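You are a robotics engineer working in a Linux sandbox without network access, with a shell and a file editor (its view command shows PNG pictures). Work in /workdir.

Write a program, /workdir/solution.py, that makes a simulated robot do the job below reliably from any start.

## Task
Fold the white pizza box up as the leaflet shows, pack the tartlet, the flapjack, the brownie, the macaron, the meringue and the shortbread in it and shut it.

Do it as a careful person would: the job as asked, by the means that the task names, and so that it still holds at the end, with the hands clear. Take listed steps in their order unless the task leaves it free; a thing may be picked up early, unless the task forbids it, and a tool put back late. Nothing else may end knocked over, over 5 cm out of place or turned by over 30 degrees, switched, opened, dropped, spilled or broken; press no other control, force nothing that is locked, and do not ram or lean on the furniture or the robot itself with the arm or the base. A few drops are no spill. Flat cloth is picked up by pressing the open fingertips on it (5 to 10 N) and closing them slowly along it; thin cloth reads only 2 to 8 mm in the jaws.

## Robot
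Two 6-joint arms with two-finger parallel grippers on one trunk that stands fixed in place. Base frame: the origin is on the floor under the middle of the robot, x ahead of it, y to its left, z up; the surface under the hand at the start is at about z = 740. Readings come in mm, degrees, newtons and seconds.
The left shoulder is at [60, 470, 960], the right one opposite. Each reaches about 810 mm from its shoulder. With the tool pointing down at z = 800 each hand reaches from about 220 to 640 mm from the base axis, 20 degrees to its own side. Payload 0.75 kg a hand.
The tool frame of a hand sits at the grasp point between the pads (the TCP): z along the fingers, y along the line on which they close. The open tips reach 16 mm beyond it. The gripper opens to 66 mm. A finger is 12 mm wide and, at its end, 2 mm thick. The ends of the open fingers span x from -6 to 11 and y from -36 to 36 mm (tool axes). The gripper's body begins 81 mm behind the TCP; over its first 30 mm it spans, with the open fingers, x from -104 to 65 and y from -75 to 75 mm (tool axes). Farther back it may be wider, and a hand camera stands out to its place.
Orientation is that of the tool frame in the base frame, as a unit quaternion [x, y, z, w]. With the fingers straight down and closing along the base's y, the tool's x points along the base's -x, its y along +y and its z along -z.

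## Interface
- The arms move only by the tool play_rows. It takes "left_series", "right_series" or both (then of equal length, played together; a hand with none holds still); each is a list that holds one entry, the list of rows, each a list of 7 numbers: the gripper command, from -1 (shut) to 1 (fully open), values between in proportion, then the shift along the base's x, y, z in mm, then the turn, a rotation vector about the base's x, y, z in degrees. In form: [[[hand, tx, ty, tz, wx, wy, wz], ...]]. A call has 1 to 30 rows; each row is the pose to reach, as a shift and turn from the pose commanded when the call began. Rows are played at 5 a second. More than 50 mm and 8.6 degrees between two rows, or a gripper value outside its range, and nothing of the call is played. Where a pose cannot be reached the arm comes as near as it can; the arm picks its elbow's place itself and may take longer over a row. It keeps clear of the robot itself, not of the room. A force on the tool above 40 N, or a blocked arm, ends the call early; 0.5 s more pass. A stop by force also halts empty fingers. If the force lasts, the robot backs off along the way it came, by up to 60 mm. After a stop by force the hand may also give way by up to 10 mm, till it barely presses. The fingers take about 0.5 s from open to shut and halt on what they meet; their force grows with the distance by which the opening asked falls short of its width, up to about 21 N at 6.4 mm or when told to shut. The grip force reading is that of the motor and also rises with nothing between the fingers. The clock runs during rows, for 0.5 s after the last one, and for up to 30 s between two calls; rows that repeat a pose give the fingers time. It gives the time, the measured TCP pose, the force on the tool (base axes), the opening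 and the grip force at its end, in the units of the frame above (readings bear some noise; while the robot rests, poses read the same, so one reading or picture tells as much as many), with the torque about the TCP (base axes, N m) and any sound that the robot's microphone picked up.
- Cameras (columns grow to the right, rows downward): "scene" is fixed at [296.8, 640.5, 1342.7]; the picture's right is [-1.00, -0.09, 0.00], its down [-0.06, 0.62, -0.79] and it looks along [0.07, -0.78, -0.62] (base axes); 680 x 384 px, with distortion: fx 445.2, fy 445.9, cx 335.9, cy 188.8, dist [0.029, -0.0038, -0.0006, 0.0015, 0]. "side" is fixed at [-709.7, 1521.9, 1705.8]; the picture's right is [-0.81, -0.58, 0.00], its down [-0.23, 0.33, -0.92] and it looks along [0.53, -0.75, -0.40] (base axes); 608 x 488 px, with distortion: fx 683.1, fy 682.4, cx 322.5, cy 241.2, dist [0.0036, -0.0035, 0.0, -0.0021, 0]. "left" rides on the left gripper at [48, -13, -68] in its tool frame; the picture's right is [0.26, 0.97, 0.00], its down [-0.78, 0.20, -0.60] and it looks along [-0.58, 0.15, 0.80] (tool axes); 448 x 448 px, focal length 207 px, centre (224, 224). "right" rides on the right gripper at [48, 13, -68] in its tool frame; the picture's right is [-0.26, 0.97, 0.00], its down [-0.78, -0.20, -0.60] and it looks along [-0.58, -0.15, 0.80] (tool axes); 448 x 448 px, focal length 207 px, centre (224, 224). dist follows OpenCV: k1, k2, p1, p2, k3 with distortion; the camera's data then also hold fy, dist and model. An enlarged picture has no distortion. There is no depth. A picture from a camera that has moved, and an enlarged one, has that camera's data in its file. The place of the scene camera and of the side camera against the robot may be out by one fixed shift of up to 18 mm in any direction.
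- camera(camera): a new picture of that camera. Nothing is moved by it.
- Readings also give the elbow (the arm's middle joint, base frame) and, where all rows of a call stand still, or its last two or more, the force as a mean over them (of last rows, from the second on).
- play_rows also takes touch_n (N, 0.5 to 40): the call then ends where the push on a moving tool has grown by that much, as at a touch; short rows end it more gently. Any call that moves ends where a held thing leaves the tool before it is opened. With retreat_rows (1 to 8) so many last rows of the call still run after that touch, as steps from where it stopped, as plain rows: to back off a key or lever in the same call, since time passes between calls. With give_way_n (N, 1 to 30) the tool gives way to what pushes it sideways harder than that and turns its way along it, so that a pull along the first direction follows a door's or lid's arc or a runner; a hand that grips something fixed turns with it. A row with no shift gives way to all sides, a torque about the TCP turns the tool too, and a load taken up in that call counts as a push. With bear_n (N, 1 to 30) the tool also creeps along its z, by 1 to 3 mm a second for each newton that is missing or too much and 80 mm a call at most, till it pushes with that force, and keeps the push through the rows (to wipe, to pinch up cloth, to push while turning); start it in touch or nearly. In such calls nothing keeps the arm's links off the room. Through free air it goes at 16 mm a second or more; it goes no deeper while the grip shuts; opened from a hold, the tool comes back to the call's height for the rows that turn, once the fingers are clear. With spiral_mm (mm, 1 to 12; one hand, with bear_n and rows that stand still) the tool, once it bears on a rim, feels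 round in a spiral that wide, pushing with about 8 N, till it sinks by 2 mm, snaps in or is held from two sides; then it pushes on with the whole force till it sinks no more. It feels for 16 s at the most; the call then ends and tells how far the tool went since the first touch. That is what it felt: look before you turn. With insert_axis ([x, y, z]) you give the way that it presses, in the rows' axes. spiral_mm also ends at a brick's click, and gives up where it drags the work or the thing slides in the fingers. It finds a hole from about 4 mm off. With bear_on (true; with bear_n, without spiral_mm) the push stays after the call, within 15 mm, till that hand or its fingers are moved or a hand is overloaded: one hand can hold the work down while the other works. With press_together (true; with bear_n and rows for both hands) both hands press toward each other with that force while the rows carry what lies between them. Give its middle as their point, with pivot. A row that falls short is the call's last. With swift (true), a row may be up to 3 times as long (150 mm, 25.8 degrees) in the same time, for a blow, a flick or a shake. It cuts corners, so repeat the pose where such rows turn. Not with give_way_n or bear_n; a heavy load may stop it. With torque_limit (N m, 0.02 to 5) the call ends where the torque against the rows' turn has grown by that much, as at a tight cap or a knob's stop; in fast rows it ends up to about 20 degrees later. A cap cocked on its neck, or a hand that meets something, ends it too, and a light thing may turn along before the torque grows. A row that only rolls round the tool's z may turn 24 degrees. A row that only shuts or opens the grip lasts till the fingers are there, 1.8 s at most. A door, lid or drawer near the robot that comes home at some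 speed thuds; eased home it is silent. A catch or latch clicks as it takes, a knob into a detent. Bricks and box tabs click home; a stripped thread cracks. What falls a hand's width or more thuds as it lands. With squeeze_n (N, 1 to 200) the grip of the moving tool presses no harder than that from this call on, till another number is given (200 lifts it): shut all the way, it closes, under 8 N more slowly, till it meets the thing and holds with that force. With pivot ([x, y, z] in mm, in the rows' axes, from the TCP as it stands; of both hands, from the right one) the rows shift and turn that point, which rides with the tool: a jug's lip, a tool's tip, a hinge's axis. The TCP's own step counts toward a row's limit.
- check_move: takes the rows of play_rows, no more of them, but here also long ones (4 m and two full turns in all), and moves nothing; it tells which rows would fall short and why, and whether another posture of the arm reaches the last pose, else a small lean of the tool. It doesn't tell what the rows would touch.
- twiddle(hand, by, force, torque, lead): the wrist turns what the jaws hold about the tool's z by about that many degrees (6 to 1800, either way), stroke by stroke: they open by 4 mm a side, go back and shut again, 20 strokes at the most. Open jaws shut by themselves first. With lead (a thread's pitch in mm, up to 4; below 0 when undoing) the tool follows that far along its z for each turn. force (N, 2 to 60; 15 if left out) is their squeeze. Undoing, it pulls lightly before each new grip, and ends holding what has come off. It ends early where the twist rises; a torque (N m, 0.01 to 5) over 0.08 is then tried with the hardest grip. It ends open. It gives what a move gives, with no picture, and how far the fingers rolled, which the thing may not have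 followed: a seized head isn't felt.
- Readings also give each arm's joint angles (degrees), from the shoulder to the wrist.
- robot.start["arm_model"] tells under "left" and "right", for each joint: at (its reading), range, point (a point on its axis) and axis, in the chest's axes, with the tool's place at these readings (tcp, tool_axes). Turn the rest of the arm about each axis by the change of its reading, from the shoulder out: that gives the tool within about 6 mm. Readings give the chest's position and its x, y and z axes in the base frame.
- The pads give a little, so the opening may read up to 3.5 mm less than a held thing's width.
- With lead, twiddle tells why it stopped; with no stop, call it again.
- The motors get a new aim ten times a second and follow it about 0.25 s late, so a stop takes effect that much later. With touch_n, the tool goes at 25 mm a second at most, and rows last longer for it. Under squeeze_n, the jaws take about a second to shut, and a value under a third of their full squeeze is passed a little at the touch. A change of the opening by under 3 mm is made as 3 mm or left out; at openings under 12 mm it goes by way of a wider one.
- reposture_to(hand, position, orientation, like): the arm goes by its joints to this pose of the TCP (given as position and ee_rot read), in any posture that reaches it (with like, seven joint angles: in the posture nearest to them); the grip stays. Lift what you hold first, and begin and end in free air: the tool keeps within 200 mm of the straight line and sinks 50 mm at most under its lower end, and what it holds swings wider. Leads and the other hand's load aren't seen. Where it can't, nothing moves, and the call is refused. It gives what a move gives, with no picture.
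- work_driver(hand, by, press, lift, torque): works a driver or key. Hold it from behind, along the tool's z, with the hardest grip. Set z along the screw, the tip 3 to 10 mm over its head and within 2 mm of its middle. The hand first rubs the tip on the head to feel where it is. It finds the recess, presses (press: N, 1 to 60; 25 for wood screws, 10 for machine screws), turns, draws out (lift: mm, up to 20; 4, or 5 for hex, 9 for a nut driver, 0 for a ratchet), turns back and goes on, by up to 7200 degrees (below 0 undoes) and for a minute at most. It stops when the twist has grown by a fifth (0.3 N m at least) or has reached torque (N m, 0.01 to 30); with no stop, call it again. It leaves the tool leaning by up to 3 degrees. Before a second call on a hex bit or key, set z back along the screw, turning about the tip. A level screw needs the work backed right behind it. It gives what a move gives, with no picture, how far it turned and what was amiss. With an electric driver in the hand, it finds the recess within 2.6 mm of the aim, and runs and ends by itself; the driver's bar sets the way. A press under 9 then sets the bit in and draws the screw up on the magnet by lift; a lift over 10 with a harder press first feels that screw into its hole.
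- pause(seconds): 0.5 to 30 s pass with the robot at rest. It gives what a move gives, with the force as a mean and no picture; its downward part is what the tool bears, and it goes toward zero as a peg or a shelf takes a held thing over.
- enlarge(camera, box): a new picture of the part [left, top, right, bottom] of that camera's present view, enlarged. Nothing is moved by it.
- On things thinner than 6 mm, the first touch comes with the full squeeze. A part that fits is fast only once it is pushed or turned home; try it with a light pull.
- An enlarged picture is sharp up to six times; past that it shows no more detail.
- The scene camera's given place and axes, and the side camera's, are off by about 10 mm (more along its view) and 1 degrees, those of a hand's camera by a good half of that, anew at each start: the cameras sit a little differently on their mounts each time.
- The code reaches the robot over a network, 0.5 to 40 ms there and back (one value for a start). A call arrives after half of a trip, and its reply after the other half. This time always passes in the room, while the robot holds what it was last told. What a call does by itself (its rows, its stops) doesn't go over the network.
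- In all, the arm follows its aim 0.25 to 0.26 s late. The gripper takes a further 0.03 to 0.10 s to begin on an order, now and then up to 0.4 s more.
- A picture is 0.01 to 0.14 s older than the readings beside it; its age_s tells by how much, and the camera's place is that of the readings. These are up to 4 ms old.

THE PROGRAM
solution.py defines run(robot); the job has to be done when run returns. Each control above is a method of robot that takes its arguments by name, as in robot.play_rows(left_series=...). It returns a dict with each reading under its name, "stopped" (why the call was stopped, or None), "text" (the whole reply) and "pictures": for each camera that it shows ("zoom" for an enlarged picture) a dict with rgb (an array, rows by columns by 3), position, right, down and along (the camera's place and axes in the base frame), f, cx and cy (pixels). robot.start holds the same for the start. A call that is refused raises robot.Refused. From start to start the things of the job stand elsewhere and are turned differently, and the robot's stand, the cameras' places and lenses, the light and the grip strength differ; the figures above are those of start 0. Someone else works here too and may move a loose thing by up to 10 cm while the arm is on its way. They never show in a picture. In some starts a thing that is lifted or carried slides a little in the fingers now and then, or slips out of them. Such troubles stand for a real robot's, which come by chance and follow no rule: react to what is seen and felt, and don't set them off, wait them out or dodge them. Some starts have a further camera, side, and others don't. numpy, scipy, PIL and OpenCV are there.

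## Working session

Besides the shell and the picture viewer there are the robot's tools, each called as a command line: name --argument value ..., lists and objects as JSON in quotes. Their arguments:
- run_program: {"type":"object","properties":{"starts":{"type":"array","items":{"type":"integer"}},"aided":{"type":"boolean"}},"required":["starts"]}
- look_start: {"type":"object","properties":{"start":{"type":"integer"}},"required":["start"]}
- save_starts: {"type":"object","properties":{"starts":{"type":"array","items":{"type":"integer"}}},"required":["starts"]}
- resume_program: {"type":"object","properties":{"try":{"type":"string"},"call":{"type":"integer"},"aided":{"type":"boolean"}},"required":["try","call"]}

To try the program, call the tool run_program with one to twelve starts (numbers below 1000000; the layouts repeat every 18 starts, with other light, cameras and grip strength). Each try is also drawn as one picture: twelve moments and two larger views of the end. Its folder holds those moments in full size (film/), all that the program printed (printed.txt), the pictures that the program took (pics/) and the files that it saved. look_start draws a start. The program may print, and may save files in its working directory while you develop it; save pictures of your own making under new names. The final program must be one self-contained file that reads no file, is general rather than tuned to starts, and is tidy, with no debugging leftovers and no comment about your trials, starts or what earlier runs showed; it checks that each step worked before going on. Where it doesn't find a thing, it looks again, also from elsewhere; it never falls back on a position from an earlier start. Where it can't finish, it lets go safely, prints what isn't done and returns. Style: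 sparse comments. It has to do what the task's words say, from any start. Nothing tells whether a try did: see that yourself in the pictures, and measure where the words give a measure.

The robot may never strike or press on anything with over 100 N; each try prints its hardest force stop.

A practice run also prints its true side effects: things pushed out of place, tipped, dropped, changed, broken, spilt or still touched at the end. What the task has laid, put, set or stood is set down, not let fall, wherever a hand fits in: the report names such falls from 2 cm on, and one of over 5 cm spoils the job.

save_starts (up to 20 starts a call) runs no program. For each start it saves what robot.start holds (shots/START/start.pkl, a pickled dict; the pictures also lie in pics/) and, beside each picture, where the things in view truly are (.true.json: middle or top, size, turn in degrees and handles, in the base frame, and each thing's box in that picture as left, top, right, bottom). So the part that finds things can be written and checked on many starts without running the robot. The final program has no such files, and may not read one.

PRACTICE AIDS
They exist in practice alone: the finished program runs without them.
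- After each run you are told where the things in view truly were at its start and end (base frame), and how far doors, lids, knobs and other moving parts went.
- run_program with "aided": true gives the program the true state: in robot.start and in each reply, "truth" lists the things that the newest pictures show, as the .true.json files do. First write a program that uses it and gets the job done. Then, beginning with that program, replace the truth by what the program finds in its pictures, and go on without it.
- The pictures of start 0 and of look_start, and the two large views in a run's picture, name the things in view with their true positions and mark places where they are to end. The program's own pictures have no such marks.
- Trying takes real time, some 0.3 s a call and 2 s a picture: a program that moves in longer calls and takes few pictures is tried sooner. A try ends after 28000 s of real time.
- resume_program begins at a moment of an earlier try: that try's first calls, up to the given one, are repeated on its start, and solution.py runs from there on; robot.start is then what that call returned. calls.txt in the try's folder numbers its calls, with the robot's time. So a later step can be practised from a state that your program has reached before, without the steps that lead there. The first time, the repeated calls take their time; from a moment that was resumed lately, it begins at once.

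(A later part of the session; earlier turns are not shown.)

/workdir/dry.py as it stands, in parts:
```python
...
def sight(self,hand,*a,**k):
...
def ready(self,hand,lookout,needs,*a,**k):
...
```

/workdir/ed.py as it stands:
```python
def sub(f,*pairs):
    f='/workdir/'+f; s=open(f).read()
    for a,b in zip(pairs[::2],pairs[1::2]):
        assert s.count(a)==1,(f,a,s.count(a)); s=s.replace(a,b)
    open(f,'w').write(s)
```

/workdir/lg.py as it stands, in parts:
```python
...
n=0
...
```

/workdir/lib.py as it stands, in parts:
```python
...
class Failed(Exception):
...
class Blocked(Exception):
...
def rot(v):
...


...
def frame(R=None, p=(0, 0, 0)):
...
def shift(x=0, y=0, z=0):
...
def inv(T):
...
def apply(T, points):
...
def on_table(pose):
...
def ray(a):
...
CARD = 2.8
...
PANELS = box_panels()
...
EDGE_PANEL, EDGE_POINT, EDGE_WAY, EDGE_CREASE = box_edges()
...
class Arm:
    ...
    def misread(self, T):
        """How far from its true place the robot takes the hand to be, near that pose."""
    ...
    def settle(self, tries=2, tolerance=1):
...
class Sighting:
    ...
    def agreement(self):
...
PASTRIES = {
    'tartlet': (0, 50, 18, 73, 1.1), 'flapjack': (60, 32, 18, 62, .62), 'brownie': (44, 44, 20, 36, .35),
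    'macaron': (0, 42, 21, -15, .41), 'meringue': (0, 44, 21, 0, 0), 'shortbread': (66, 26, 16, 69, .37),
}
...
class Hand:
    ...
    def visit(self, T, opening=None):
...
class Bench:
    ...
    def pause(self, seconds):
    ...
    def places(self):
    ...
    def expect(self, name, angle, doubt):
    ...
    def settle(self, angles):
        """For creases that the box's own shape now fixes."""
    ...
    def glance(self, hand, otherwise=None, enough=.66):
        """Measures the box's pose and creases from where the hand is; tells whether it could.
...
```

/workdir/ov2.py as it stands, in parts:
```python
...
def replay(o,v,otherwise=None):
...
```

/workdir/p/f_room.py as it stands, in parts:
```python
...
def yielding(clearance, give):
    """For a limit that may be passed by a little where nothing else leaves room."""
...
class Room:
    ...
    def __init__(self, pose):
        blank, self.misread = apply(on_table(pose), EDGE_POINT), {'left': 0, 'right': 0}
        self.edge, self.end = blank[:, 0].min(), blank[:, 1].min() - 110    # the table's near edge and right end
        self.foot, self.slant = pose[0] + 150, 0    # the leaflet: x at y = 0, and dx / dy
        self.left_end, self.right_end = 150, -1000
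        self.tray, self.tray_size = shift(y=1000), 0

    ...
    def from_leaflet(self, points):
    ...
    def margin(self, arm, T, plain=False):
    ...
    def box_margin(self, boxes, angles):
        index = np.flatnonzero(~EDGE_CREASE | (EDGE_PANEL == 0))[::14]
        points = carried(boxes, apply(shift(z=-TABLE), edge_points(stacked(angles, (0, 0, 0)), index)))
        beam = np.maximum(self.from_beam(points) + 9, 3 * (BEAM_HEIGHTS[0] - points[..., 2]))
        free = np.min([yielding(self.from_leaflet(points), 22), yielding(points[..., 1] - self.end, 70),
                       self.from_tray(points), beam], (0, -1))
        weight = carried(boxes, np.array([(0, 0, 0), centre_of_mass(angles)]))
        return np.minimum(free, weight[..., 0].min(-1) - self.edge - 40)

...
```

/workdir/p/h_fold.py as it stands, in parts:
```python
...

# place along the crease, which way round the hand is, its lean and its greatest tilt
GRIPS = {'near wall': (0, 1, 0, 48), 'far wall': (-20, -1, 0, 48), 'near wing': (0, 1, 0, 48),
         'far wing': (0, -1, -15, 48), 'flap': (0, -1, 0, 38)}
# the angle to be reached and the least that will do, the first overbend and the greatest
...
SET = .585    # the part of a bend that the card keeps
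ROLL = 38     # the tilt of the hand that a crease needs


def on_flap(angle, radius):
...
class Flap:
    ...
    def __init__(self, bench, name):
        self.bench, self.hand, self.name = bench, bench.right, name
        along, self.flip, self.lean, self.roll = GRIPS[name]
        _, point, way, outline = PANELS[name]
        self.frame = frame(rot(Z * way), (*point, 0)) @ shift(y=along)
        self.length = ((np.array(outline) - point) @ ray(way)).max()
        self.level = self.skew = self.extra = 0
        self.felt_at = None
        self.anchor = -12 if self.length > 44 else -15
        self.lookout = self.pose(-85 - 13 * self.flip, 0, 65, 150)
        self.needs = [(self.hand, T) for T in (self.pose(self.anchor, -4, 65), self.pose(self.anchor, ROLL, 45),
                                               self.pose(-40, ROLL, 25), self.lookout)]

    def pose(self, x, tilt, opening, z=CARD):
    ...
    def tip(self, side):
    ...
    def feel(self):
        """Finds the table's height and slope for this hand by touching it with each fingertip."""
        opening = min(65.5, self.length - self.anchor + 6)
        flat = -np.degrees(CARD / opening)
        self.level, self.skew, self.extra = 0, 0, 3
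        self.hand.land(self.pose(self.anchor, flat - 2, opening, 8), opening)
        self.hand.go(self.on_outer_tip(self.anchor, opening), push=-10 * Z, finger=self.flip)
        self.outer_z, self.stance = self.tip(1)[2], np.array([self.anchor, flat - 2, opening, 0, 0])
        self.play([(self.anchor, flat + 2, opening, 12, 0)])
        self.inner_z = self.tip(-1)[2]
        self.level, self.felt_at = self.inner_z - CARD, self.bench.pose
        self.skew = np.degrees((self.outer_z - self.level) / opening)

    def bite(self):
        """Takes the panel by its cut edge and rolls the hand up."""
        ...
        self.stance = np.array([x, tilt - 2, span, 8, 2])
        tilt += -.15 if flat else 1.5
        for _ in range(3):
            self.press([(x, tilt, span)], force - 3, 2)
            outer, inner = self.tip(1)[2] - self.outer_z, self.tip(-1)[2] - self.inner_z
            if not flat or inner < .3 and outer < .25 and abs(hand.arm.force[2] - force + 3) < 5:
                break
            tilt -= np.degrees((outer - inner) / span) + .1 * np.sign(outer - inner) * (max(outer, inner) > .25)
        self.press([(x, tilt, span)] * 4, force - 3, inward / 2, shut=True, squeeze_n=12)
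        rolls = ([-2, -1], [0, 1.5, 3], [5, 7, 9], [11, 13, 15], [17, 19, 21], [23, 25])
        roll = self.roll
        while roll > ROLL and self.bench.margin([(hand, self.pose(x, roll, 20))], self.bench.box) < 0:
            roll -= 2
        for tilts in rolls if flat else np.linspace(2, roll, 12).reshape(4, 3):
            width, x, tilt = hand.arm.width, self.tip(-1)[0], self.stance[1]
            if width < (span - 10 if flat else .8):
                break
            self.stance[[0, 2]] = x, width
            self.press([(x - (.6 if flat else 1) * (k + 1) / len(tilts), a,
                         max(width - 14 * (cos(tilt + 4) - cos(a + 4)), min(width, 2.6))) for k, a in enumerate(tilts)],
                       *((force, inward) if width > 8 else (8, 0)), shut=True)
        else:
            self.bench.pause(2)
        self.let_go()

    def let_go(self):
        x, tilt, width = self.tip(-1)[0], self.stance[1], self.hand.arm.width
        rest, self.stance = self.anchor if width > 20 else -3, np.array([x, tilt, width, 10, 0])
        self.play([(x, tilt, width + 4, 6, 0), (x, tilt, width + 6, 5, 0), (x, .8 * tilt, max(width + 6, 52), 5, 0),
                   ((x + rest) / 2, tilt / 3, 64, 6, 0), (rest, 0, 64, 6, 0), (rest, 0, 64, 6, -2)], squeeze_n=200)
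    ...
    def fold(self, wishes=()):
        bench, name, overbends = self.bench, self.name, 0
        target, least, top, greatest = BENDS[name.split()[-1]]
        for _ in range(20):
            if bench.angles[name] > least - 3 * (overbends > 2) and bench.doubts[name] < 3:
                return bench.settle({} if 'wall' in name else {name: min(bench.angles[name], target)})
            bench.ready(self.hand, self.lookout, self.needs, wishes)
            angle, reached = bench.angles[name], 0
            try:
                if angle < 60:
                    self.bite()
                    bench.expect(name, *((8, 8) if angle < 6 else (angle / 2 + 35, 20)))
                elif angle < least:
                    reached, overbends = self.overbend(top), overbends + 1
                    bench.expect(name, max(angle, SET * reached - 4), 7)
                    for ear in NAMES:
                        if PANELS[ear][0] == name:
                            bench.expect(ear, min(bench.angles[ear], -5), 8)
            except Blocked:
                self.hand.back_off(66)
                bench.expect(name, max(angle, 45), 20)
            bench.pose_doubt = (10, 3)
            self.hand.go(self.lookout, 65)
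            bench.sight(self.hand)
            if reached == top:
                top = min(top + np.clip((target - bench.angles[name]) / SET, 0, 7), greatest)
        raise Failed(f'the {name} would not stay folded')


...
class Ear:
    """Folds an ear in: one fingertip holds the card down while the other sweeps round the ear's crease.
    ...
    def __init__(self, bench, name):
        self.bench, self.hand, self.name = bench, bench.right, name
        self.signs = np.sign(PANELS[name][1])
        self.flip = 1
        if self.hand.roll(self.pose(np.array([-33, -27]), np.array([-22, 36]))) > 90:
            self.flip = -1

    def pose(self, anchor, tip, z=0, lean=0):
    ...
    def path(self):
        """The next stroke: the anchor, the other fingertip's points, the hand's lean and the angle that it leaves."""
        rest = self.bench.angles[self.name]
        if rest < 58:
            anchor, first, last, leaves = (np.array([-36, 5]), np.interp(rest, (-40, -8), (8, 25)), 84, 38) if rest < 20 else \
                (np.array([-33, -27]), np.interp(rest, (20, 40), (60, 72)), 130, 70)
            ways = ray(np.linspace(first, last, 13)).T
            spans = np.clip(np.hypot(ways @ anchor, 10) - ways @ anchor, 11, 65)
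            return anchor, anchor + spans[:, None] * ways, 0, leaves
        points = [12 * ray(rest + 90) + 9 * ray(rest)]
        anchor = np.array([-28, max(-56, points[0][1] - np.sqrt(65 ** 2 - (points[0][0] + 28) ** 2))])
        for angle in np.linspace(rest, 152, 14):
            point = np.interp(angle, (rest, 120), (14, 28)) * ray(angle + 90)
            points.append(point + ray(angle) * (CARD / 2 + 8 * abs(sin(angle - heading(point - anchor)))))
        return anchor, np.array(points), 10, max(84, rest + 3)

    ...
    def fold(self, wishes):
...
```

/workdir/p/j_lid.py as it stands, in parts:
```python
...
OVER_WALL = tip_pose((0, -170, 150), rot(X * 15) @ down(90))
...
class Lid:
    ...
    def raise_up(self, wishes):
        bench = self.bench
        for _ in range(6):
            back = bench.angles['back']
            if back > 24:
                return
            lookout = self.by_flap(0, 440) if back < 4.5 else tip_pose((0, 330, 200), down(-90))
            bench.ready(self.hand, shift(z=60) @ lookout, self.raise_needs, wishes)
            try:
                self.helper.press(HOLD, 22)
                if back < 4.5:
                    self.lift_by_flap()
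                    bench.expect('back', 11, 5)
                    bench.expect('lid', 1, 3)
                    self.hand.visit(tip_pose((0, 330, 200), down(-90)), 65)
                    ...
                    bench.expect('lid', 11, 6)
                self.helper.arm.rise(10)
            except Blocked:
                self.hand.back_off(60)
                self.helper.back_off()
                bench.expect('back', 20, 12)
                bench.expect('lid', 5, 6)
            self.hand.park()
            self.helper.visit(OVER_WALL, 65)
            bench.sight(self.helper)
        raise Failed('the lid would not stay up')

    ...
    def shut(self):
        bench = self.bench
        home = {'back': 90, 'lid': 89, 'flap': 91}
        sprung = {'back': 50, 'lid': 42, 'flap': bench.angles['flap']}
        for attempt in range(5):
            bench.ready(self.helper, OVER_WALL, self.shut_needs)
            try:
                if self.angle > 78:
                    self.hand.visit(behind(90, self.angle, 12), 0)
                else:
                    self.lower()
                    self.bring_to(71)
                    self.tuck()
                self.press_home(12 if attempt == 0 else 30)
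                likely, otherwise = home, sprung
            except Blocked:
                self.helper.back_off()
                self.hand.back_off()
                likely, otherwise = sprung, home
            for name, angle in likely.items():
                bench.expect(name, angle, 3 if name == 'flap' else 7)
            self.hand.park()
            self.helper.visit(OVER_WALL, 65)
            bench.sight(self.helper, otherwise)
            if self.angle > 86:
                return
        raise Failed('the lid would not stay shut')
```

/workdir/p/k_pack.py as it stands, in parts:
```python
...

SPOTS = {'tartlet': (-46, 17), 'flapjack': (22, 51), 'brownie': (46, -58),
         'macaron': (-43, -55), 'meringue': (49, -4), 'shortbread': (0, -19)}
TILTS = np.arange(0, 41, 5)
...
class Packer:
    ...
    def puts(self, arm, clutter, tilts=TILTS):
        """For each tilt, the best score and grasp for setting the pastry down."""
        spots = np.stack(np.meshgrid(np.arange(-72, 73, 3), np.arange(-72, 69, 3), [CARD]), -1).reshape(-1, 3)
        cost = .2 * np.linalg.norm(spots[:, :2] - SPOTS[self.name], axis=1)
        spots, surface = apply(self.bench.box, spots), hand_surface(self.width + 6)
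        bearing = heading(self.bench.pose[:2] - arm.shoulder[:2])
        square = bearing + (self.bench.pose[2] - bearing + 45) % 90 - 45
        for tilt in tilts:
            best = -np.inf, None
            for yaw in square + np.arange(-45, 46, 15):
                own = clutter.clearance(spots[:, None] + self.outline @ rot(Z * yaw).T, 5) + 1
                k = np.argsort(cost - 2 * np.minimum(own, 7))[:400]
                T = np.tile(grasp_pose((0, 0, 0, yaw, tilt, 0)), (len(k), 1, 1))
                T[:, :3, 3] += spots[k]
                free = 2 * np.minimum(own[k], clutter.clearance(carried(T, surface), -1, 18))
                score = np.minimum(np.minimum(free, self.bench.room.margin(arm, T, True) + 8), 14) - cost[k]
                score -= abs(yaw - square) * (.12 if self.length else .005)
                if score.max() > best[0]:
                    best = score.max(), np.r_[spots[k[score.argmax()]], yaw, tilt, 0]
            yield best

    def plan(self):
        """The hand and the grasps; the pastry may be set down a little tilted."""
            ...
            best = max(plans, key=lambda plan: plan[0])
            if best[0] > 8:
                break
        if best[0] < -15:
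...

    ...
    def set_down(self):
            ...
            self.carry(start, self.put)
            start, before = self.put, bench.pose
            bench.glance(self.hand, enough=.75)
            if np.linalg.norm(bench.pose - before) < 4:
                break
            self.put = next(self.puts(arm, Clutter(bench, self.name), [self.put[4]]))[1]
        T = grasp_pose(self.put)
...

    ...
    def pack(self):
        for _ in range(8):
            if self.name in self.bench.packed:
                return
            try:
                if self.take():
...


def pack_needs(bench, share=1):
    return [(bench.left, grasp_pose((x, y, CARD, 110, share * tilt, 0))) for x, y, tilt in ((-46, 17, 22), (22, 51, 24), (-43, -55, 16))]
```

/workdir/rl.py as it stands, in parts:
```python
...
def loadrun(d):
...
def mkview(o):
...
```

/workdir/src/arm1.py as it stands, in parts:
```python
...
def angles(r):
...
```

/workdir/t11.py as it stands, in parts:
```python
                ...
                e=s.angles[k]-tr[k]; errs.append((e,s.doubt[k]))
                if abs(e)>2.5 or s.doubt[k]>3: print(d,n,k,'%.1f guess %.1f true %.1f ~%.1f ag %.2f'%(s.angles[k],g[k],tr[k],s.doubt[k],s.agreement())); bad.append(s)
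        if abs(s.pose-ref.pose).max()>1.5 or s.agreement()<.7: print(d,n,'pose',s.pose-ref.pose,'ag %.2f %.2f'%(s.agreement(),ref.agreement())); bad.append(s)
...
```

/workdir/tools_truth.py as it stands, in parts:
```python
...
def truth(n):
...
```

View /workdir/v/m.png

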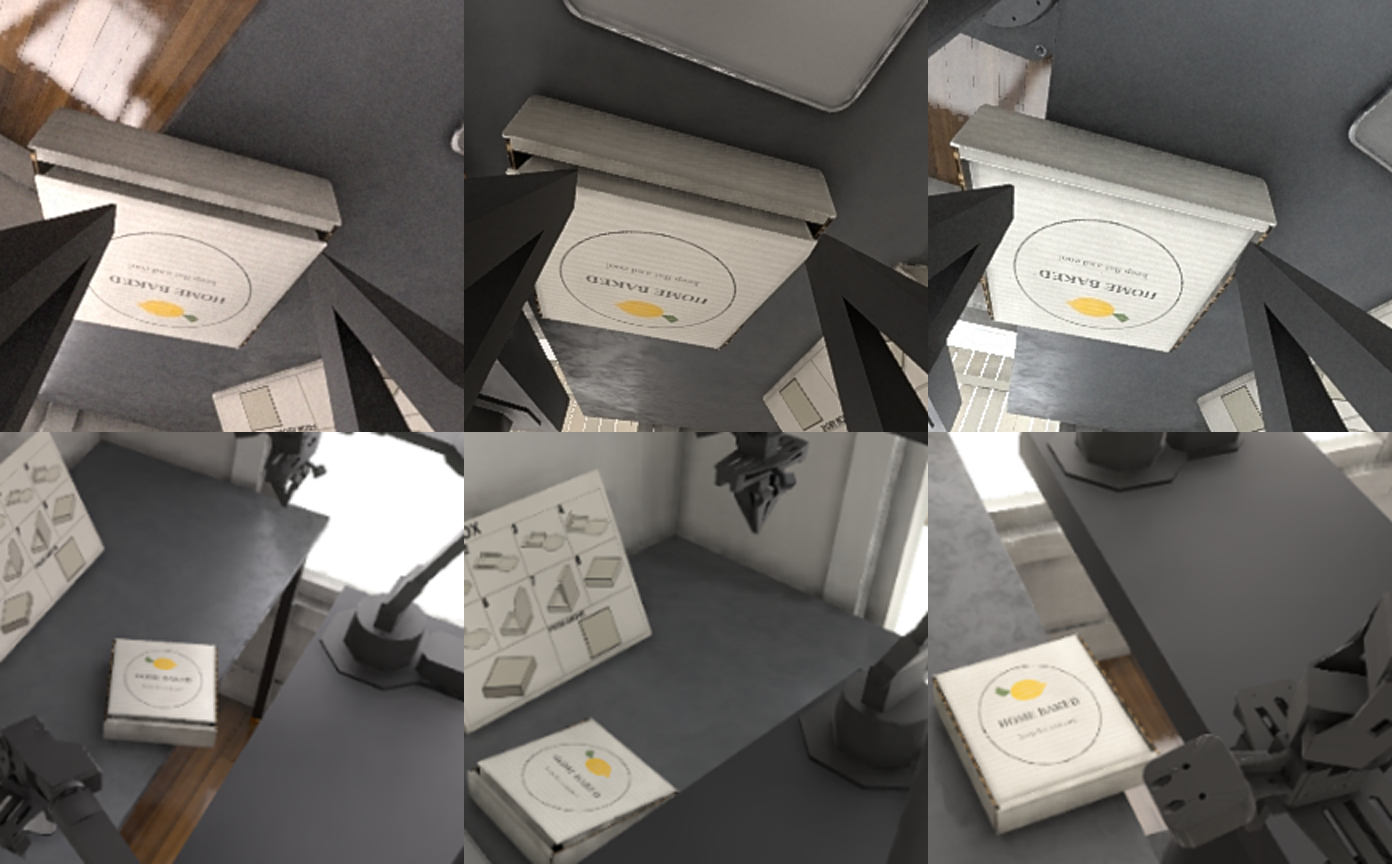

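```bash
cd /workdir; cat > tp.py <<'E'
"""python3 tp.py RUN...: true places of the pastries in the true box frame at the end of packing"""
from rl import *
for d in sys.argv[1:]:
    R=loadrun(d); o=R[max(R)]; T=o.things; b=T['white pizza box']; B=on_table((*b['centre'][:2],o.rest['pose'][2]))
    o2=R[min(k for k in R if R[k].step>=7)] if any(x.step>=7 for x in R.values()) else o
    b=o2.things['white pizza box']; B=on_table((*b['centre'][:2],o2.rest['pose'][2])); out=[]
    for n in PASTRIES:
        t=[t for k,t in o2.things.items() if n in k][0]; p=apply(inv(B),t['centre']); yaw=t['yaw']-o2.rest['pose'][2]
        out.append('%s %.0f,%.0f,%.0f/%.0f'%(n[:2],*p,(yaw+45)%90-45))
    print(d[-3:],'box err',(o2.rest['pose'][:2]-b['centre'][:2]).round(),' '.join(out))
E
python3 tp.py 100_start110 100_start124 100_start111 100_start112 100_start114 100_start115 100_start119 100_start120 100_start122; python3 - <<'E'
from rl import *
R=loadrun('100_start124'); o=R[max(R)]
for k,t in o.things.items(): print(k,t)
E
```

```text
110 box err [ 8. -3.] ta -37,13,12/13 fl 28,44,12/3 br 54,-54,13/1 ma -33,-57,13/-32 me 57,-10,13/43 sh 2,-20,11/2
124 box err [-4.  3.] ta -42,9,12/35 fl 21,42,12/-3 br 42,-72,13/-3 ma -41,-62,13/37 me 48,-22,13/35 sh -2,-33,11/-3
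111 box err [ 1. -2.] ta -35,8,12/-22 fl 24,39,12/-2 br 53,-62,13/0 ma -42,-56,13/27 me 45,-8,22/10 sh -1,-20,23/0
112 box err [ -1. -13.] ta -45,13,12/5 fl 23,55,12/3 br 38,-51,13/3 ma -33,-53,13/-37 me 54,-0,13/20 sh 4,-11,11/-11
114 box err [ -3. -10.] ta -45,18,12/37 fl 15,56,12/0 br 33,-55,13/0 ma -42,-48,13/36 me 47,5,13/5 sh -2,-11,11/-15
115 box err [ 2. -2.] ta -43,12,12/-33 fl 20,49,12/0 br 40,-62,13/-1 ma -42,-55,13/-15 me 47,-3,13/-42 sh -5,-21,11/-1
119 box err [-7. 10.] ta -40,7,12/43 fl 28,39,12/-1 br 47,-68,13/-1 ma -38,-63,13/16 me 50,-16,13/-18 sh -1,-28,11/-1
120 box err [2. 1.] ta -43,12,12/37 fl 21,51,12/0 br 46,-58,13/-1 ma -39,-60,13/25 me 52,-13,13/19 sh 2,-26,11/0
122 box err [ 5. -3.] ta -44,13,12/-1 fl 22,45,12/-1 br 36,-62,13/-5 ma -42,-59,13/-28 me 46,-12,13/-18 sh -5,-22,11/-1
white pizza box {'name': 'white pizza box', 'centre': [324.0, -135.0, 741.0], 'size': [203.0, 213.0, 3.0], 'yaw': 172.0, 'tilt': 0, 'foot_top_z': [740.0, 743.0]}
tartlet {'name': 'tartlet', 'centre': [365.0, -148.0, 752.0], 'size': [50.0, 50.0, 18.0], 'yaw': 118.0, 'tilt': 0, 'foot_top_z': [743.0, 761.0]}
white pizza box inside {'name': 'white pizza box inside', 'top': [324.0, -136.0, 743.0], 'size': [176.0, 176.0], 'yaw': 172.0}
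flapjack {'name': 'flapjack', 'centre': [297.0, -173.0, 752.0], 'size': [60.0, 32.0, 18.0], 'yaw': -100.0, 'tilt': 0, 'foot_top_z': [743.0, 761.0]}
brownie {'name': 'brownie', 'centre': [291.0, -57.0, 753.0], 'size': [44.0, 44.0, 20.0], 'yaw': 80.0, 'tilt': 0, 'foot_top_z': [743.0, 763.0]}
macaron {'name': 'macaron', 'centre': [372.0, -77.0, 753.0], 'size': [42.0, 42.0, 21.0], 'yaw': 120.0, 'tilt': 0, 'foot_top_z': [743.0, 764.0]}
meringue {'name': 'meringue', 'centre': [279.0, -106.0, 753.0], 'size': [44.0, 44.0, 21.0], 'yaw': -152.0, 'tilt': 0, 'foot_top_z': [743.0, 764.0]}
shortbread {'name': 'shortbread', 'centre': [330.0, -101.0, 751.0], 'size': [66.0, 26.0, 16.0], 'yaw': -100.0, 'tilt': 0, 'foot_top_z': [743.0, 759.0]}
small baking tray {'name': 'small baking tray', 'centre': [377.0, 150.0, 744.0], 'size': [175.0, 270.0, 8.0], 'yaw': 168.0, 'tilt': 0, 'foot_top_z': [740.0, 748.0]}
box leaflet {'name': 'box leaflet', 'centre': [648.0, -342.0, 873.0], 'size': [420.0, 193.0, 265.0], 'yaw': -91.0, 'tilt': 0, 'foot_top_z': [740.0, 1005.0]}
```

```bash
cd /workdir; cp -r p p_old5; cat > t_lid.py <<'E'
from ov2 import *
import copy
rs=['100_start%d'%s for s in (110,124,111,112,114,115,119,120,122)]+['088_start0','091_start13','091_start88','092_start95']
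for d in rs:
    R=loadrun(d); o=R[max(R)]
    if o.step!=7: continue
    v=mkview(o); out=[]
    for home in ({'back':(87.5,1.5),'lid':(92,4),'flap':(87,2)},{'back':(87.5,.7),'lid':(92,4),'flap':(87,2)},{'back':(87.5,1.5),'lid':(94,7),'flap':(86,2)}):
        o2=copy.copy(o); o2.rest=copy.deepcopy(o.rest)
        for k,(a,s) in home.items(): o2.rest['angles'][k]=a; o2.rest['doubts'][k]=s
        s,S=replay(o2,v); out.append('%.1f+%.1f=%.1f %.2f'%(s.angles['back'],s.angles['lid'],s.angles['back']+s.angles['lid']-90,s.agreement()))
    print(d,'true %.1f'%(o.truth['back']+o.truth['lid']-90),' | '.join(out))
E
python3 t_lid.py; python3 lg.py 100_start124 'pack the' 'shut the' -a | grep -E "see|BLIND" | cut -c1-60
```

```text
100_start110 true 87.4 87.7+90.8=88.4 0.89 | 87.5+90.9=88.4 0.89 | 87.3+91.1=88.4 0.89
100_start124 true 86.2 87.8+88.8=86.7 0.90 | 87.5+89.1=86.6 0.91 | 87.7+89.0=86.6 0.90
100_start111 true 91.8 88.4+90.9=89.3 0.88 | 87.7+91.5=89.3 0.89 | 87.8+112.1=109.9 0.86
100_start112 true 91.8 88.6+90.9=89.4 0.88 | 87.7+92.1=89.8 0.87 | 88.0+91.1=89.1 0.85
100_start114 true 91.8 88.6+91.1=89.7 0.88 | 87.8+92.7=90.5 0.89 | 88.4+91.5=89.9 0.88
100_start115 true 91.8 87.4+90.9=88.2 0.88 | 87.5+91.8=89.3 0.88 | 87.2+91.6=88.8 0.89
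100_start119 true 91.8 88.8+92.5=91.3 0.75 | 87.8+93.7=91.5 0.74 | 88.2+93.3=91.5 0.74
100_start120 true 91.8 88.0+92.1=90.2 0.89 | 87.7+91.5=89.2 0.88 | 87.5+109.4=107.0 0.87
100_start122 true 91.9 88.3+91.6=89.8 0.89 | 87.7+91.9=89.6 0.88 | 88.1+91.8=89.9 0.88
088_start0 true 19.7 91.9+86.4=88.3 0.89 | 91.9+86.4=88.3 0.89 | 93.1+85.4=88.5 0.91
091_start13 true 91.1 88.7+90.6=89.3 0.79 | 87.9+91.2=89.1 0.81 | 88.6+90.7=89.2 0.80
091_start88 true 91.9 88.8+89.8=88.6 0.91 | 87.9+90.8=88.7 0.90 | 88.4+111.1=109.5 0.86
092_start95 true 91.8 87.8+92.0=89.8 0.87 | 87.6+92.0=89.6 0.87 | 87.5+92.1=89.7 0.87
#838 1239s see l 304 -109 174 d4 0.76/148* back 35(38) lid 1
#849 1259s see l 304 -100 173 d9 0.80/35* back 34(38) lid 17
#853 1263s see l 303 -98 173 d2 0.85/36 back 34(38) lid 17(1
#870 1288s BLIND l 303 -98 173 d0 0.00/0* back 34(38) lid 17
#890 1315s BLIND l 305 -96 174 d3 0.57/55* back 34(38) lid 1
#905 1337s see l 304 -96 173 d2 0.77/50* back 33(38) lid 17(
#922 1360s BLIND l 306 -99 174 d4 0.61/22* back 35(38)? lid 
#941 1385s BLIND l 304 -99 173 d3 0.69/13* back 33(38) lid 1
```

```bash
cd /workdir; python3 - <<'E'
from ed import sub
sub('p/h_fold.py',
"""# place along the crease, which way round the hand is, its lean and its greatest tilt
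GRIPS = {'near wall': (0, 1, 0, 48), 'far wall': (-20, -1, 0, 48), 'near wing': (0, 1, 0, 48),
         'far wing': (0, -1, -15, 48), 'flap': (0, -1, 0, 38)}""",
"""# places along the crease, which way round the hand is, its lean and its greatest tilt
GRIPS = {'near wall': ((0, -70, 50), 1, 0, 48), 'far wall': ((-20, 30, -65), -1, 0, 48), 'near wing': ((0, 35, -35), 1, 0, 48),
         'far wing': ((0, -35, 35), -1, -15, 48), 'flap': ((0, -40, 40), -1, 0, 38)}""",
"""        along, self.flip, self.lean, self.roll = GRIPS[name]
        _, point, way, outline = PANELS[name]
        self.frame = frame(rot(Z * way), (*point, 0)) @ shift(y=along)
        self.length = ((np.array(outline) - point) @ ray(way)).max()
        self.level = self.skew = self.extra = 0
        self.felt_at = None
        self.anchor = -12 if self.length > 44 else -15
        self.lookout = self.pose(-85 - 13 * self.flip, 0, 65, 150)
        self.needs = [(self.hand, T) for T in (self.pose(self.anchor, -4, 65), self.pose(self.anchor, ROLL, 45),
                                               self.pose(-40, ROLL, 25), self.lookout)]
""",
"""        self.places, self.flip, self.lean, self.roll = GRIPS[name]
        _, point, way, outline = PANELS[name]
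        self.crease = frame(rot(Z * way), (*point, 0))
        self.length = ((np.array(outline) - point) @ ray(way)).max()
        self.anchor, self.misses = -12 if self.length > 44 else -15, 0
        self.work_at(self.places[0])

    def work_at(self, along):
        \"\"\"Gives the margin that this place along the crease leaves the hand.\"\"\"
        self.frame, self.felt_at = self.crease @ shift(y=along), None
        self.level = self.skew = self.extra = 0
        self.lookout = self.pose(-85 - 13 * self.flip, 0, 65, 150)
        self.needs = [(self.hand, T) for T in (self.pose(self.anchor, -4, 65), self.pose(self.anchor, ROLL, 45),
                                               self.pose(-40, ROLL, 25), self.lookout)]
        return self.bench.margin(self.needs, self.bench.box)
""",
"""        self.inner_z = self.tip(-1)[2]
""",
"""        self.inner_z = self.tip(-1)[2]
        if self.inner_z > CARD + 5.5:
            self.bench.room.misread[self.hand.arm.name][0] -= 5
            raise Blocked('the robot keeps the hand off the table')
""",
"""        \"\"\"Takes the panel by its cut edge and rolls the hand up.\"\"\"""",
"""        \"\"\"Takes the panel by its cut edge and rolls the hand up; gives the likely angle and its doubt.\"\"\"""",
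"shut=True, squeeze_n=12)", "shut=True, squeeze_n=BITES[self.misses % len(BITES)])",
"""            self.bench.pause(2)
        self.let_go()
""",
"""            self.bench.pause(2)
        tilt, width = self.stance[1], hand.arm.width
        self.let_go()
        if flat:
            return (14.5, 3) if width > span - 10 else (np.interp(tilt, (12, 25), (0, 7)), 3) if tilt > 0 else (15, 15)
        return (24.5 + 1.6 * (self.length - width), 5) if width > 20 else (71, 6) if width > .8 else (6, 10)
""",
"""ROLL = 38     # the tilt of the hand that a crease needs
""",
"""ROLL = 38     # the tilt of the hand that a crease needs
BITES = (16, 20, 12)    # N of squeeze on a panel's edge, in turn as it slips out
""",
"""            bench.ready(self.hand, self.lookout, self.needs, wishes)
            angle, reached = bench.angles[name], 0
            try:
                if angle < 60:
                    self.bite()
                    bench.expect(name, *((8, 8) if angle < 6 else (angle / 2 + 35, 20)))
""",
"""            bench.ready(self.hand, self.lookout, self.needs, wishes)
            if bench.margin(self.needs, bench.box) < 0:
                self.work_at(max(self.places, key=self.work_at))
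                bench.ready(self.hand, self.lookout, self.needs, wishes)
            angle, reached = bench.angles[name], 0
            try:
                if angle < 60:
                    bench.expect(name, *self.bite())
""",
"""                bench.expect(name, max(angle, 45), 20)
""",
"""                bench.expect(name, max(angle, min(angle + 12, 45)), 20)
""",
"""            if reached == top:
""",
"""            if bench.angles[name] < 4:
                self.misses += 1
                self.work_at(self.places[self.misses // 2 % len(self.places)])
            if reached == top:
""",
"for angle in np.linspace(rest, 152, 14):", "for angle in np.linspace(rest, self.top, 14):",
"""        self.flip = 1
        if self""", """        self.flip, self.top = 1, 159 if 'back' in name else 154
        if self""",
"""        for _ in range(8):
            if bench.angles[self.name] > 81 and bench.doubts[self.name] < 4:
                return bench.settle({self.name: min(bench.angles[self.name], 88)})
""",
"""        least = 84.5 if 'back' in self.name else 81    # a back ear that sticks out jams the back wall
        for strokes in range(9):
            if bench.angles[self.name] > (least if strokes < 5 else 80) and bench.doubts[self.name] < 4:
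                return bench.settle({self.name: min(bench.angles[self.name], 88)})
            self.top += 4 * (bench.angles[self.name] > 76 and self.top < 166)
""",
"return anchor, np.array(points), 10, max(84, rest + 3)", "return anchor, np.array(points), 10, max(86, rest + 3)",
)
sub('p/f_room.py', "yielding(self.from_leaflet(points), 22)", "yielding(self.from_leaflet(points), 30)",
"self.misread = apply(on_table(pose), EDGE_POINT), {'left': 0, 'right': 0}", "self.misread = apply(on_table(pose), EDGE_POINT), {'left': np.zeros(3), 'right': np.zeros(3)}")
sub('p/j_lid.py',
"""        for _ in range(6):
            back = bench.angles['back']
            if back > 24:
                return
""",
"""        for attempt in range(6):
            back = bench.angles['back']
            if back > 24:
                return
            if attempt in (1, 3):
                for name in ('far back ear', 'near back ear'):
                    bench.expect(name, 80, 3)
                    Ear(bench, name).fold(self.raise_needs)
""",
"""            self.helper.visit(OVER_WALL, 65)
            bench.sight(self.helper)
        raise Failed('the lid would not stay up')""",
"""            self.helper.visit(OVER_WALL, 65)
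            bench.sight(self.helper, {'back': 6, 'lid': 12})
        raise Failed('the lid would not stay up')""",
"""        home = {'back': 90, 'lid': 89, 'flap': 91}""", """        home = {'back': 87.5, 'lid': 92, 'flap': 87}""",
"""                bench.expect(name, angle, 3 if name == 'flap' else 7)""", """                bench.expect(name, angle, {'back': 1, 'lid': 4, 'flap': 2}[name] if likely is home else 7)""",
"""            if self.angle > 86:
""", """            if self.angle > (89 if attempt == 0 else 88 if attempt < 3 else 85):
""")
sub('p/k_pack.py',
"""SPOTS = {'tartlet': (-46, 17), 'flapjack': (22, 51), 'brownie': (46, -58),
         'macaron': (-43, -55), 'meringue': (49, -4), 'shortbread': (0, -19)}""",
"""SPOTS = {'tartlet': (-48, 32), 'flapjack': (24, 58), 'brownie': (47, -54),
         'macaron': (-46, -51), 'meringue': (51, 2), 'shortbread': (-1, -17)}""",
"""                k = np.argsort(cost - 2 * np.minimum(own, 7))[:400]""",
"""                cost = off + .3 * np.maximum(12 - own, 0)
                k = np.argsort(cost - 2 * np.minimum(own, 7))[:400]""",
"        cost = .2 * np.linalg.norm(spots[:, :2] - SPOTS[self.name], axis=1)", "        off = .2 * np.linalg.norm(spots[:, :2] - SPOTS[self.name], axis=1)",
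"if best[0] > 8:", "if best[0] > 6:",
"""            start, before = self.put, bench.pose
            bench.glance(self.hand, enough=.75)
            if np.linalg.norm(bench.pose - before) < 4:
                break
""",
"""            start, before = self.put, (bench.pose, bench.angles)
            bench.glance(self.hand, enough=.75)
            if np.linalg.norm(bench.pose - before[0]) < 18:    # so little of the box shows here that only a big move counts
                bench.pose, bench.angles = before
                break
""",
"((-46, 17, 22), (22, 51, 24), (-43, -55, 16))", "((-48, 30, 22), (24, 56, 24), (-46, -51, 16))")
E
cat dry.py | head -80
```

```text
"""kinematic dry run: python3 dry.py 0 4 10"""
from off import *
import lib
from tools_truth import truth
ROOM={0:(656,270),2:(704,318),4:(588,210),5:(528,150),7:(594,216),8:(600,212),10:(492,110),13:(564,174),14:(554,165),16:(546,174)}
try: ROOM2=pickle.load(open('rooms.pkl','rb'))
except Exception: ROOM2={}
class Stat: t=0; worst={}; tag=''
def setq(arm,q):
    T=arm.chain.pose(q); l=arm.link.last
    l[arm.name+'_joint angles']=np.insert(q,2,0); l[arm.name+'_position']=T[:3,3]; l[arm.name+'_ee_rot']=Rotation.from_matrix(T[:3,:3]).as_quat()
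def send(self,rows,options,slips=0):
    if self.opening==0 and Stat.tag=='fold_front': Stat.held=8.4
    Stat.t+=.2*len(rows)+.5; setq(self,self.planned); self.command=rows[-1][0]
    self.link.last[self.name+'_width']=self.opening if self.opening>0 else Stat.held; self.link.last[self.name+'_ft_force']=[0,0,18]
Arm.send=send; Arm.resync=lambda s:setattr(s,'synced',True); Stat.held=2.8
_play=Arm.play
def play(self,poses,*a,**k):
    r=_play(self,poses,*a,**k); self.trim[:]=0
    m=Stat.bench.room.margin(self,np.array(poses)).min(); e=gap(self.pose,poses[-1])
    key=(Stat.tag,self.name[0]); w=Stat.worst.get(key,(99,0,0)); Stat.worst[key]=(min(w[0],m),max(w[1],e[0]),max(w[2],abs(self.joints[5])))
    if Stat.pair:
        o=[a for a in self.link.arms if a is not self][0]; tree=cKDTree(cloud(o,o.pose,o.width))
        d=min(tree.query(cloud(self,T,self.opening),distance_upper_bound=99)[0].min() for T in list(poses[::2])+[poses[-1]]) if np.linalg.norm(o.pose[:3,3]-poses[-1][:3,3])<450 else 99
        Stat.near[Stat.tag]=min(Stat.near.get(Stat.tag,(99,)),(round(min(d,99)),self.name[0],np.round(apply(inv(Stat.bench.box),poses[-1][:3,3])).astype(int).tolist()))
    if Stat.tag=='fold_front' and self.name=='right' and np.min(k.get('push',0))<-22 and poses[-1][2,3]>780: self.link.clicks+=2
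    return {'text':''}
Arm.play=play
from scipy.spatial import cKDTree, ConvexHull
def fill(P,n):
    P=np.array(P,float); H=ConvexHull(P,qhull_options='QJ'); r=np.random.default_rng(0); t=P[H.simplices]; A=np.linalg.norm(np.cross(t[:,1]-t[:,0],t[:,2]-t[:,0]),axis=1)
    return np.r_[P,np.einsum('nk,nki->ni',r.dirichlet([.6]*3,n),t[r.choice(len(t),n,p=A/A.sum())])]
m2=lambda L:[(x,s*y,z) for x,y,z in L for s in (1,-1)]
FING=np.r_[fill(FINGER[:6],40),fill(FINGER[4:],100)]
BODY=np.r_[fill(m2([(26,30,-70),(77,30,-84),(77,20,-130),(26,30,-130)]),150),fill(m2([(0,78,-94),(0,78,-130),(-107,35,-106),(-107,20,-155),(-70,70,-110),(35,35,-230),(-35,35,-230),(35,40,-97)]),600)]
def cloud(arm,T,w):
    f=FING+(0,w/2,0); return apply(T,np.r_[f,f*(1,-1,1),BODY])
Stat.pair=False; Stat.near={}
Arm.look=lambda s:None
Bench.check_packed=lambda s:None
lib.find_pastry=lambda v,name,near,w:Stat.bench.pastries[name].copy()
_take=Packer.take
def take(self): Stat.held=self.width; Stat.tag='pack'; return _take(self)
Packer.take=take
_plan=Packer.plan
def plan(self):
    _plan(self); b=self.bench; c=Clutter(b,self.name); a=self.hand.arm
    cl=lambda g,w:c.clearance(apply(grasp_pose(g),hand_surface(w)))
    Stat.plans.append('%s%s %d/%d/%d c%d m%d >(%d,%d) %d/%d c%d m%d'%(self.name[:2],'' if a.name=='left' else 'R',a.roll(grasp_pose(self.pick)),*self.pick[4:],cl(self.pick,self.opening),b.room.margin(a,grasp_pose(self.pick)),
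        *apply(inv(b.box),self.put[:3])[:2].round(),wrap(self.put[3]-b.pose[2]+90),self.put[4],c.clearance(apply(grasp_pose(self.put),hand_surface(self.width+6)),0,18),b.room.margin(a,grasp_pose(self.put))))
Packer.plan=plan
Front.tip=property(lambda s:np.array([s.stance[0]+2*(s.stance[0]==-94),s.stance[1]]))
def call(self,control,**k):
    Stat.t+=k.get('seconds',1); return self.last
Link.__call__=call
def sight(self,hand,*a,**k):
    Stat.t+=1.5; self.doubts={k:1 for k in self.doubts}; self.seen_at=hand.arm.goal; self.pose_doubt=(6,2); return True
Bench.glance=sight
_move=Bench.move_box
def move(self,grip,target): print('   ',Stat.tag,'move',self.pose.round(),'->',*np.round(target),grip[:3,3]); t=Stat.tag; Stat.tag='move'; _move(self,grip,target); Stat.tag=t
Bench.move_box=move
_ready=Bench.ready
def ready(self,hand,lookout,needs,*a,**k):
    _ready(self,hand,lookout,needs,*a,**k); m=self.margin(needs,self.box); b=self.room.box_margin(self.box,self.angles)
    if min(m,b+5)<=ENOUGH and (Stat.tag,round(m)) not in Stat.said:
        Stat.said.add((Stat.tag,round(m))); print('   ',Stat.tag,'TIGHT',[round(self.margin([n],self.box)) for n in needs],'box %.0f'%b)
Bench.ready=ready
for cls in (Flap,Ear):
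    def wrapf(f):
        def g(self,*a): Stat.tag=self.name; return f(self,*a)
        return g
    cls.fold=wrapf(cls.fold)
def setup(n):
    S=pickle.load(open(f'shots/{n}/start.pkl','rb')); b=Bench(FakeRobot(S)); b.link.last=dict(S); b.pose=TP[n].copy(); b.room=Room(b.pose); Stat.bench=b
    x=apply(b.box,EDGE_POINT)[:,0]; b.room.foot,b.room.edge=ROOM.get(n,(x.max()+25,x.min()-20)); b.room.left_end=60
    if n in ROOM2: b.room.__dict__.update(ROOM2[n])
    T=truth(n); b.pastries={k:np.r_[T[k]['centre'][:2],T[k]['yaw']] for k in PASTRIES if k in T}
    for k in PASTRIES:
        if k not in T: b.pastries[k]=np.r_[T['macaron']['centre'][:2]+np.array([-70,60]),0]; print('guess',k)
    pass; b.room.set_tray(b.pastries.values())
```

```bash
cd /workdir; python3 - <<'E'
from ed import sub
sub('p/h_fold.py',"squeeze_n=BITES[self.misses % len(BITES)])","squeeze_n=BITES[self.misses % len(BITES)] if flat else 12)",
"# N of squeeze on a panel's edge","# N of squeeze on a flat panel's edge")
sub('p/j_lid.py',"""            for name, angle in likely.items():
                bench.expect(name, angle, {'back': 1, 'lid': 4, 'flap': 2}[name] if likely is home else 7)""",
"""            for (name, angle), doubt in zip(likely.items(), (1, 4, 2) if likely is home else (7, 7, 3)):
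                bench.expect(name, angle, doubt)""")
E
sed -n 80,130p dry.py; (python3 -u dry.py 10 2 3 plans > /tmp/d1.txt 2>&1 & python3 -u dry.py 4 9 17 plans > /tmp/d2.txt 2>&1; wait); cut -c1-200 /tmp/d1.txt | head -70
```

```text
    pass; b.room.set_tray(b.pastries.values())
    Stat.t=0; Stat.near={}; Stat.plans=[]; Stat.held=2.8; Stat.worst={}; Stat.said=set(); return b
if __name__=='__main__':
    Stat.pair='pair' in sys.argv
    for n in map(int,[a for a in sys.argv[1:] if a.isdigit()]):
        b=setup(n); t=time.time(); print(n,b.pose,'foot',b.room.foot,'edge',b.room.edge); b.left.park()
        for name,step in STEPS[1:]:
            Stat.tag=step.__name__; step(b)
        print('    sim %.0f s, cpu %.0f s'%(Stat.t,time.time()-t),{k:np.round(v).astype(int).tolist() for k,v in Stat.worst.items() if v[0]<0 or v[1]>1 or v[2]>165})
        if Stat.pair: print('    near',{k:v for k,v in Stat.near.items() if v[0]<60})
        if 'plans' in sys.argv: print('    '+' | '.join(Stat.plans))
10 [ 266.9 -232.8  172.8] foot 486.7366705737952 edge 73.50000630136088
    near wall move [ 267. -233.  173.] -> [ 267. -280.  173.] [ 390. -280.  173.] [  0.  -10.    2.8]
    near wall TIGHT [3, 72, 55, 113] box 2
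    far front ear move [ 390. -280.  173.] -> [ 350. -290.  173.] [ 310. -300.  173.] [  0.  -10.    2.8]
    near back ear move [ 310. -300.  173.] -> [ 330. -320.  176.] [ 350. -340.  180.] [-103.   55.   30.]
    fold_front move [ 350. -340.  180.] -> [ 320. -295.  180.] [ 290. -250.  180.] [  0.  -10.    2.8]
    fold_front move [ 290. -250.  180.] -> [ 305. -205.  168.] [ 320. -160.  156.] [-103.    0.   30.]
    fold_front TIGHT [1, 13, 10, 7] box 5
    far wing move [ 320. -160.  156.] -> [ 330. -185.  162.] [ 340. -210.  168.] [-103.   55.   30.]
    flap move [ 340. -210.  168.] -> [ 330. -265.  180.] [ 320. -320.  192.] [-103.    0.   30.]
    near wing move [ 320. -320.  192.] -> [ 340. -260.  189.] [ 360. -200.  186.] [-103.  -55.   30.]
    raise_lid move [ 360. -200.  186.] -> [ 290. -200.  186.] [ 290. -130.  186.] [  0.  -10.    2.8]
    raise_lid move [ 290. -130.  186.] -> [ 295. -160.  183.] [ 300. -190.  180.] [-103.    0.   30.]
    pack move [ 300. -190.  180.] -> [ 295. -135.  192.] [290. -80. 204.] [-103.    0.   30.]
    shut move [290. -80. 204.] -> [ 310. -175.  198.] [ 330. -270.  192.] [-103.  -55.   30.]
    sim 1011 s, cpu 32 s {('move', 'r'): [-16, 2, 79], ('near wall', 'r'): [-11, 0, 71], ('fold_front', 'l'): [-14, 0, 69], ('far wing', 'r'): [-9, 0, 83], ('near wing', 'r'): [-3, 0, 102], ('pack', '
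    ta 44/15/0 c8 m10 >(-48,33) -165/15 c6 m15 | fl 26/20/0 c28 m10 >(24,54) -180/20 c10 m12 | br 22/0/0 c6 m53 >(18,-39) -180/0 c18 m6 | ma 3/0/0 c24 m24 >(-45,-51) -180/0 c8 m46 | me -36/35/0 c21 m3
2 [ 505.  -362.6  153.4] foot 697.3661743726577 edge 320.5
    far front ear move [ 505. -363.  153.] -> [ 498. -361.  161.] [ 490. -360.  168.] [103.   0.  30.]
    near back ear move [ 490. -360.  168.] -> [ 490. -360.  168.] [103.   0.  30.]
    near back ear move [ 490. -360.  168.] -> [ 490. -360.  168.] [-103.    0.   30.]
    fold_front move [ 490. -360.  168.] -> [ 490. -360.  186.] [ 370. -200.  186.] [-103.    0.   30.]
    fold_front move [ 370. -200.  186.] -> [ 370. -175.  186.] [ 370. -150.  186.] [-103.    0.   30.]
    fold_front TIGHT [42, 24, -3, -3] box 3
    near wing move [ 370. -150.  186.] -> [ 380. -155.  195.] [ 390. -160.  204.] [103.   0.  30.]
    raise_lid move [ 390. -160.  204.] -> [ 385. -155.  201.] [ 380. -150.  198.] [103.   0.  30.]
    pack TIGHT [-66, -75, -7] box 20
    shut move [ 380. -150.  198.] -> [ 400. -190.  198.] [ 420. -230.  198.] [103.   0.  30.]
    sim 966 s, cpu 20 s {('fold_front', 'l'): [-3, 0, 93], ('pack', 'r'): [-21, 1, 125]}
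    ta -30/40/0 c6 m10 >(-21,18) -180/40 c4 m3 | fl -71/35/0 c12 m14 >(48,27) -180/40 c6 m6 | br 26/30/0 c17 m17 >(45,-54) -180/20 c7 m25 | ma 14/20/0 c7 m69 >(-45,-54) -180/20 c7 m7 | meR -60/40/0 c9
3 [ 457.2 -160.7  172. ] foot 642.2073096984144 edge 263.5
    far wall move [ 457. -161.  172.] -> [ 434. -185.  176.] [ 410. -210.  180.] [103.   0.  30.]
    near back ear move [ 410. -210.  180.] -> [ 410. -210.  180.] [103.   0.  30.]
    near back ear move [ 410. -210.  180.] -> [ 410. -210.  180.] [-103.    0.   30.]
    fold_front move [ 410. -210.  180.] -> [ 385. -165.  171.] [ 360. -120.  162.] [-103.    0.   30.]
    flap move [ 360. -120.  162.] -> [ 370. -120.  177.] [ 380. -120.  192.] [-103.    0.   30.]
    pack move [ 380. -120.  192.] -> [360. -60. 192.] [340.   0. 192.] [  0.  -10.    2.8]
    sim 943 s, cpu 13 s {('shut', 'l'): [-6, 0, 161], ('pack', 'r'): [-9, 0, 42]}
    ta -8/35/0 c8 m18 >(-48,33) -149/35 c13 m9 | fl -10/25/0 c25 m8 >(24,54) -180/25 c9 m53 | br -16/10/0 c16 m15 >(45,-54) -180/10 c8 m18 | ma -5/5/0 c33 m24 >(-45,-51) -180/5 c9 m91 | me 3/0/0 c20 m
```

```bash
cd /workdir; grep -h "^    ta" /tmp/d1.txt /tmp/d2.txt | sed 's/ [-0-9]*\/[-0-9]*\/[-0-9]* c[-0-9]* m[-0-9]* >/>/g'; grep -h "^[0-9]\|TIGHT" /tmp/d2.txt; git diff --no-index --stat p_old5 p | tail -1
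```

```text
    ta>(-48,33) -165/15 c6 m15 | fl>(24,54) -180/20 c10 m12 | br>(18,-39) -180/0 c18 m6 | ma>(-45,-51) -180/0 c8 m46 | me>(57,3) 135/35 c1 m-1 | sh>(-12,0) 165/15 c2 m38
    ta>(-21,18) -180/40 c4 m3 | fl>(48,27) -180/40 c6 m6 | br>(45,-54) -180/20 c7 m25 | ma>(-45,-54) -180/20 c7 m7 | meR>(-3,-33) -105/40 c3 m47 | shR>(-57,-12) -105/30 c1 m75
    ta>(-48,33) -149/35 c13 m9 | fl>(24,54) -180/25 c9 m53 | br>(45,-54) -180/10 c8 m18 | ma>(-45,-51) -180/5 c9 m91 | me>(48,-3) -180/0 c6 m29 | sh>(-3,-15) -180/5 c7 m74
    ta>(-48,30) -150/20 c10 m7 | fl>(24,54) -180/20 c11 m8 | br>(36,-54) -180/0 c16 m6 | ma>(-45,-51) -180/0 c9 m8 | me>(54,-3) 150/20 c6 m8 | sh>(-6,-15) -180/5 c7 m10
    ta>(-36,18) -164/40 c1 m-3 | fl>(27,21) -180/40 c7 m5 | br>(48,-54) -180/15 c5 m6 | ma>(-24,-57) -180/20 c7 m6 | meR>(69,6) -90/0 c5 m39 | shR>(0,-21) -90/35 c0 m47
    ta>(-48,33) -150/10 c6 m36 | fl>(24,54) -180/20 c10 m39 | br>(45,-54) -180/0 c8 m12 | ma>(-45,-51) -180/0 c9 m74 | me>(51,-3) -180/0 c6 m11 | sh>(-3,-15) -180/0 c7 m62
4 [ 428.4 -202.1  190.6] foot 566.1753643662831 edge 209.5
9 [ 437.7 -297.7  193.8] foot 641.4334800001767 edge 257.5
    fold_front TIGHT [67, 50, -3, -2] box 14
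    pack TIGHT [-74, -75, -17] box 30
17 [ 414.  -131.5  169.6] foot 613.7346103571626 edge 215.5bash: git: command not found
```

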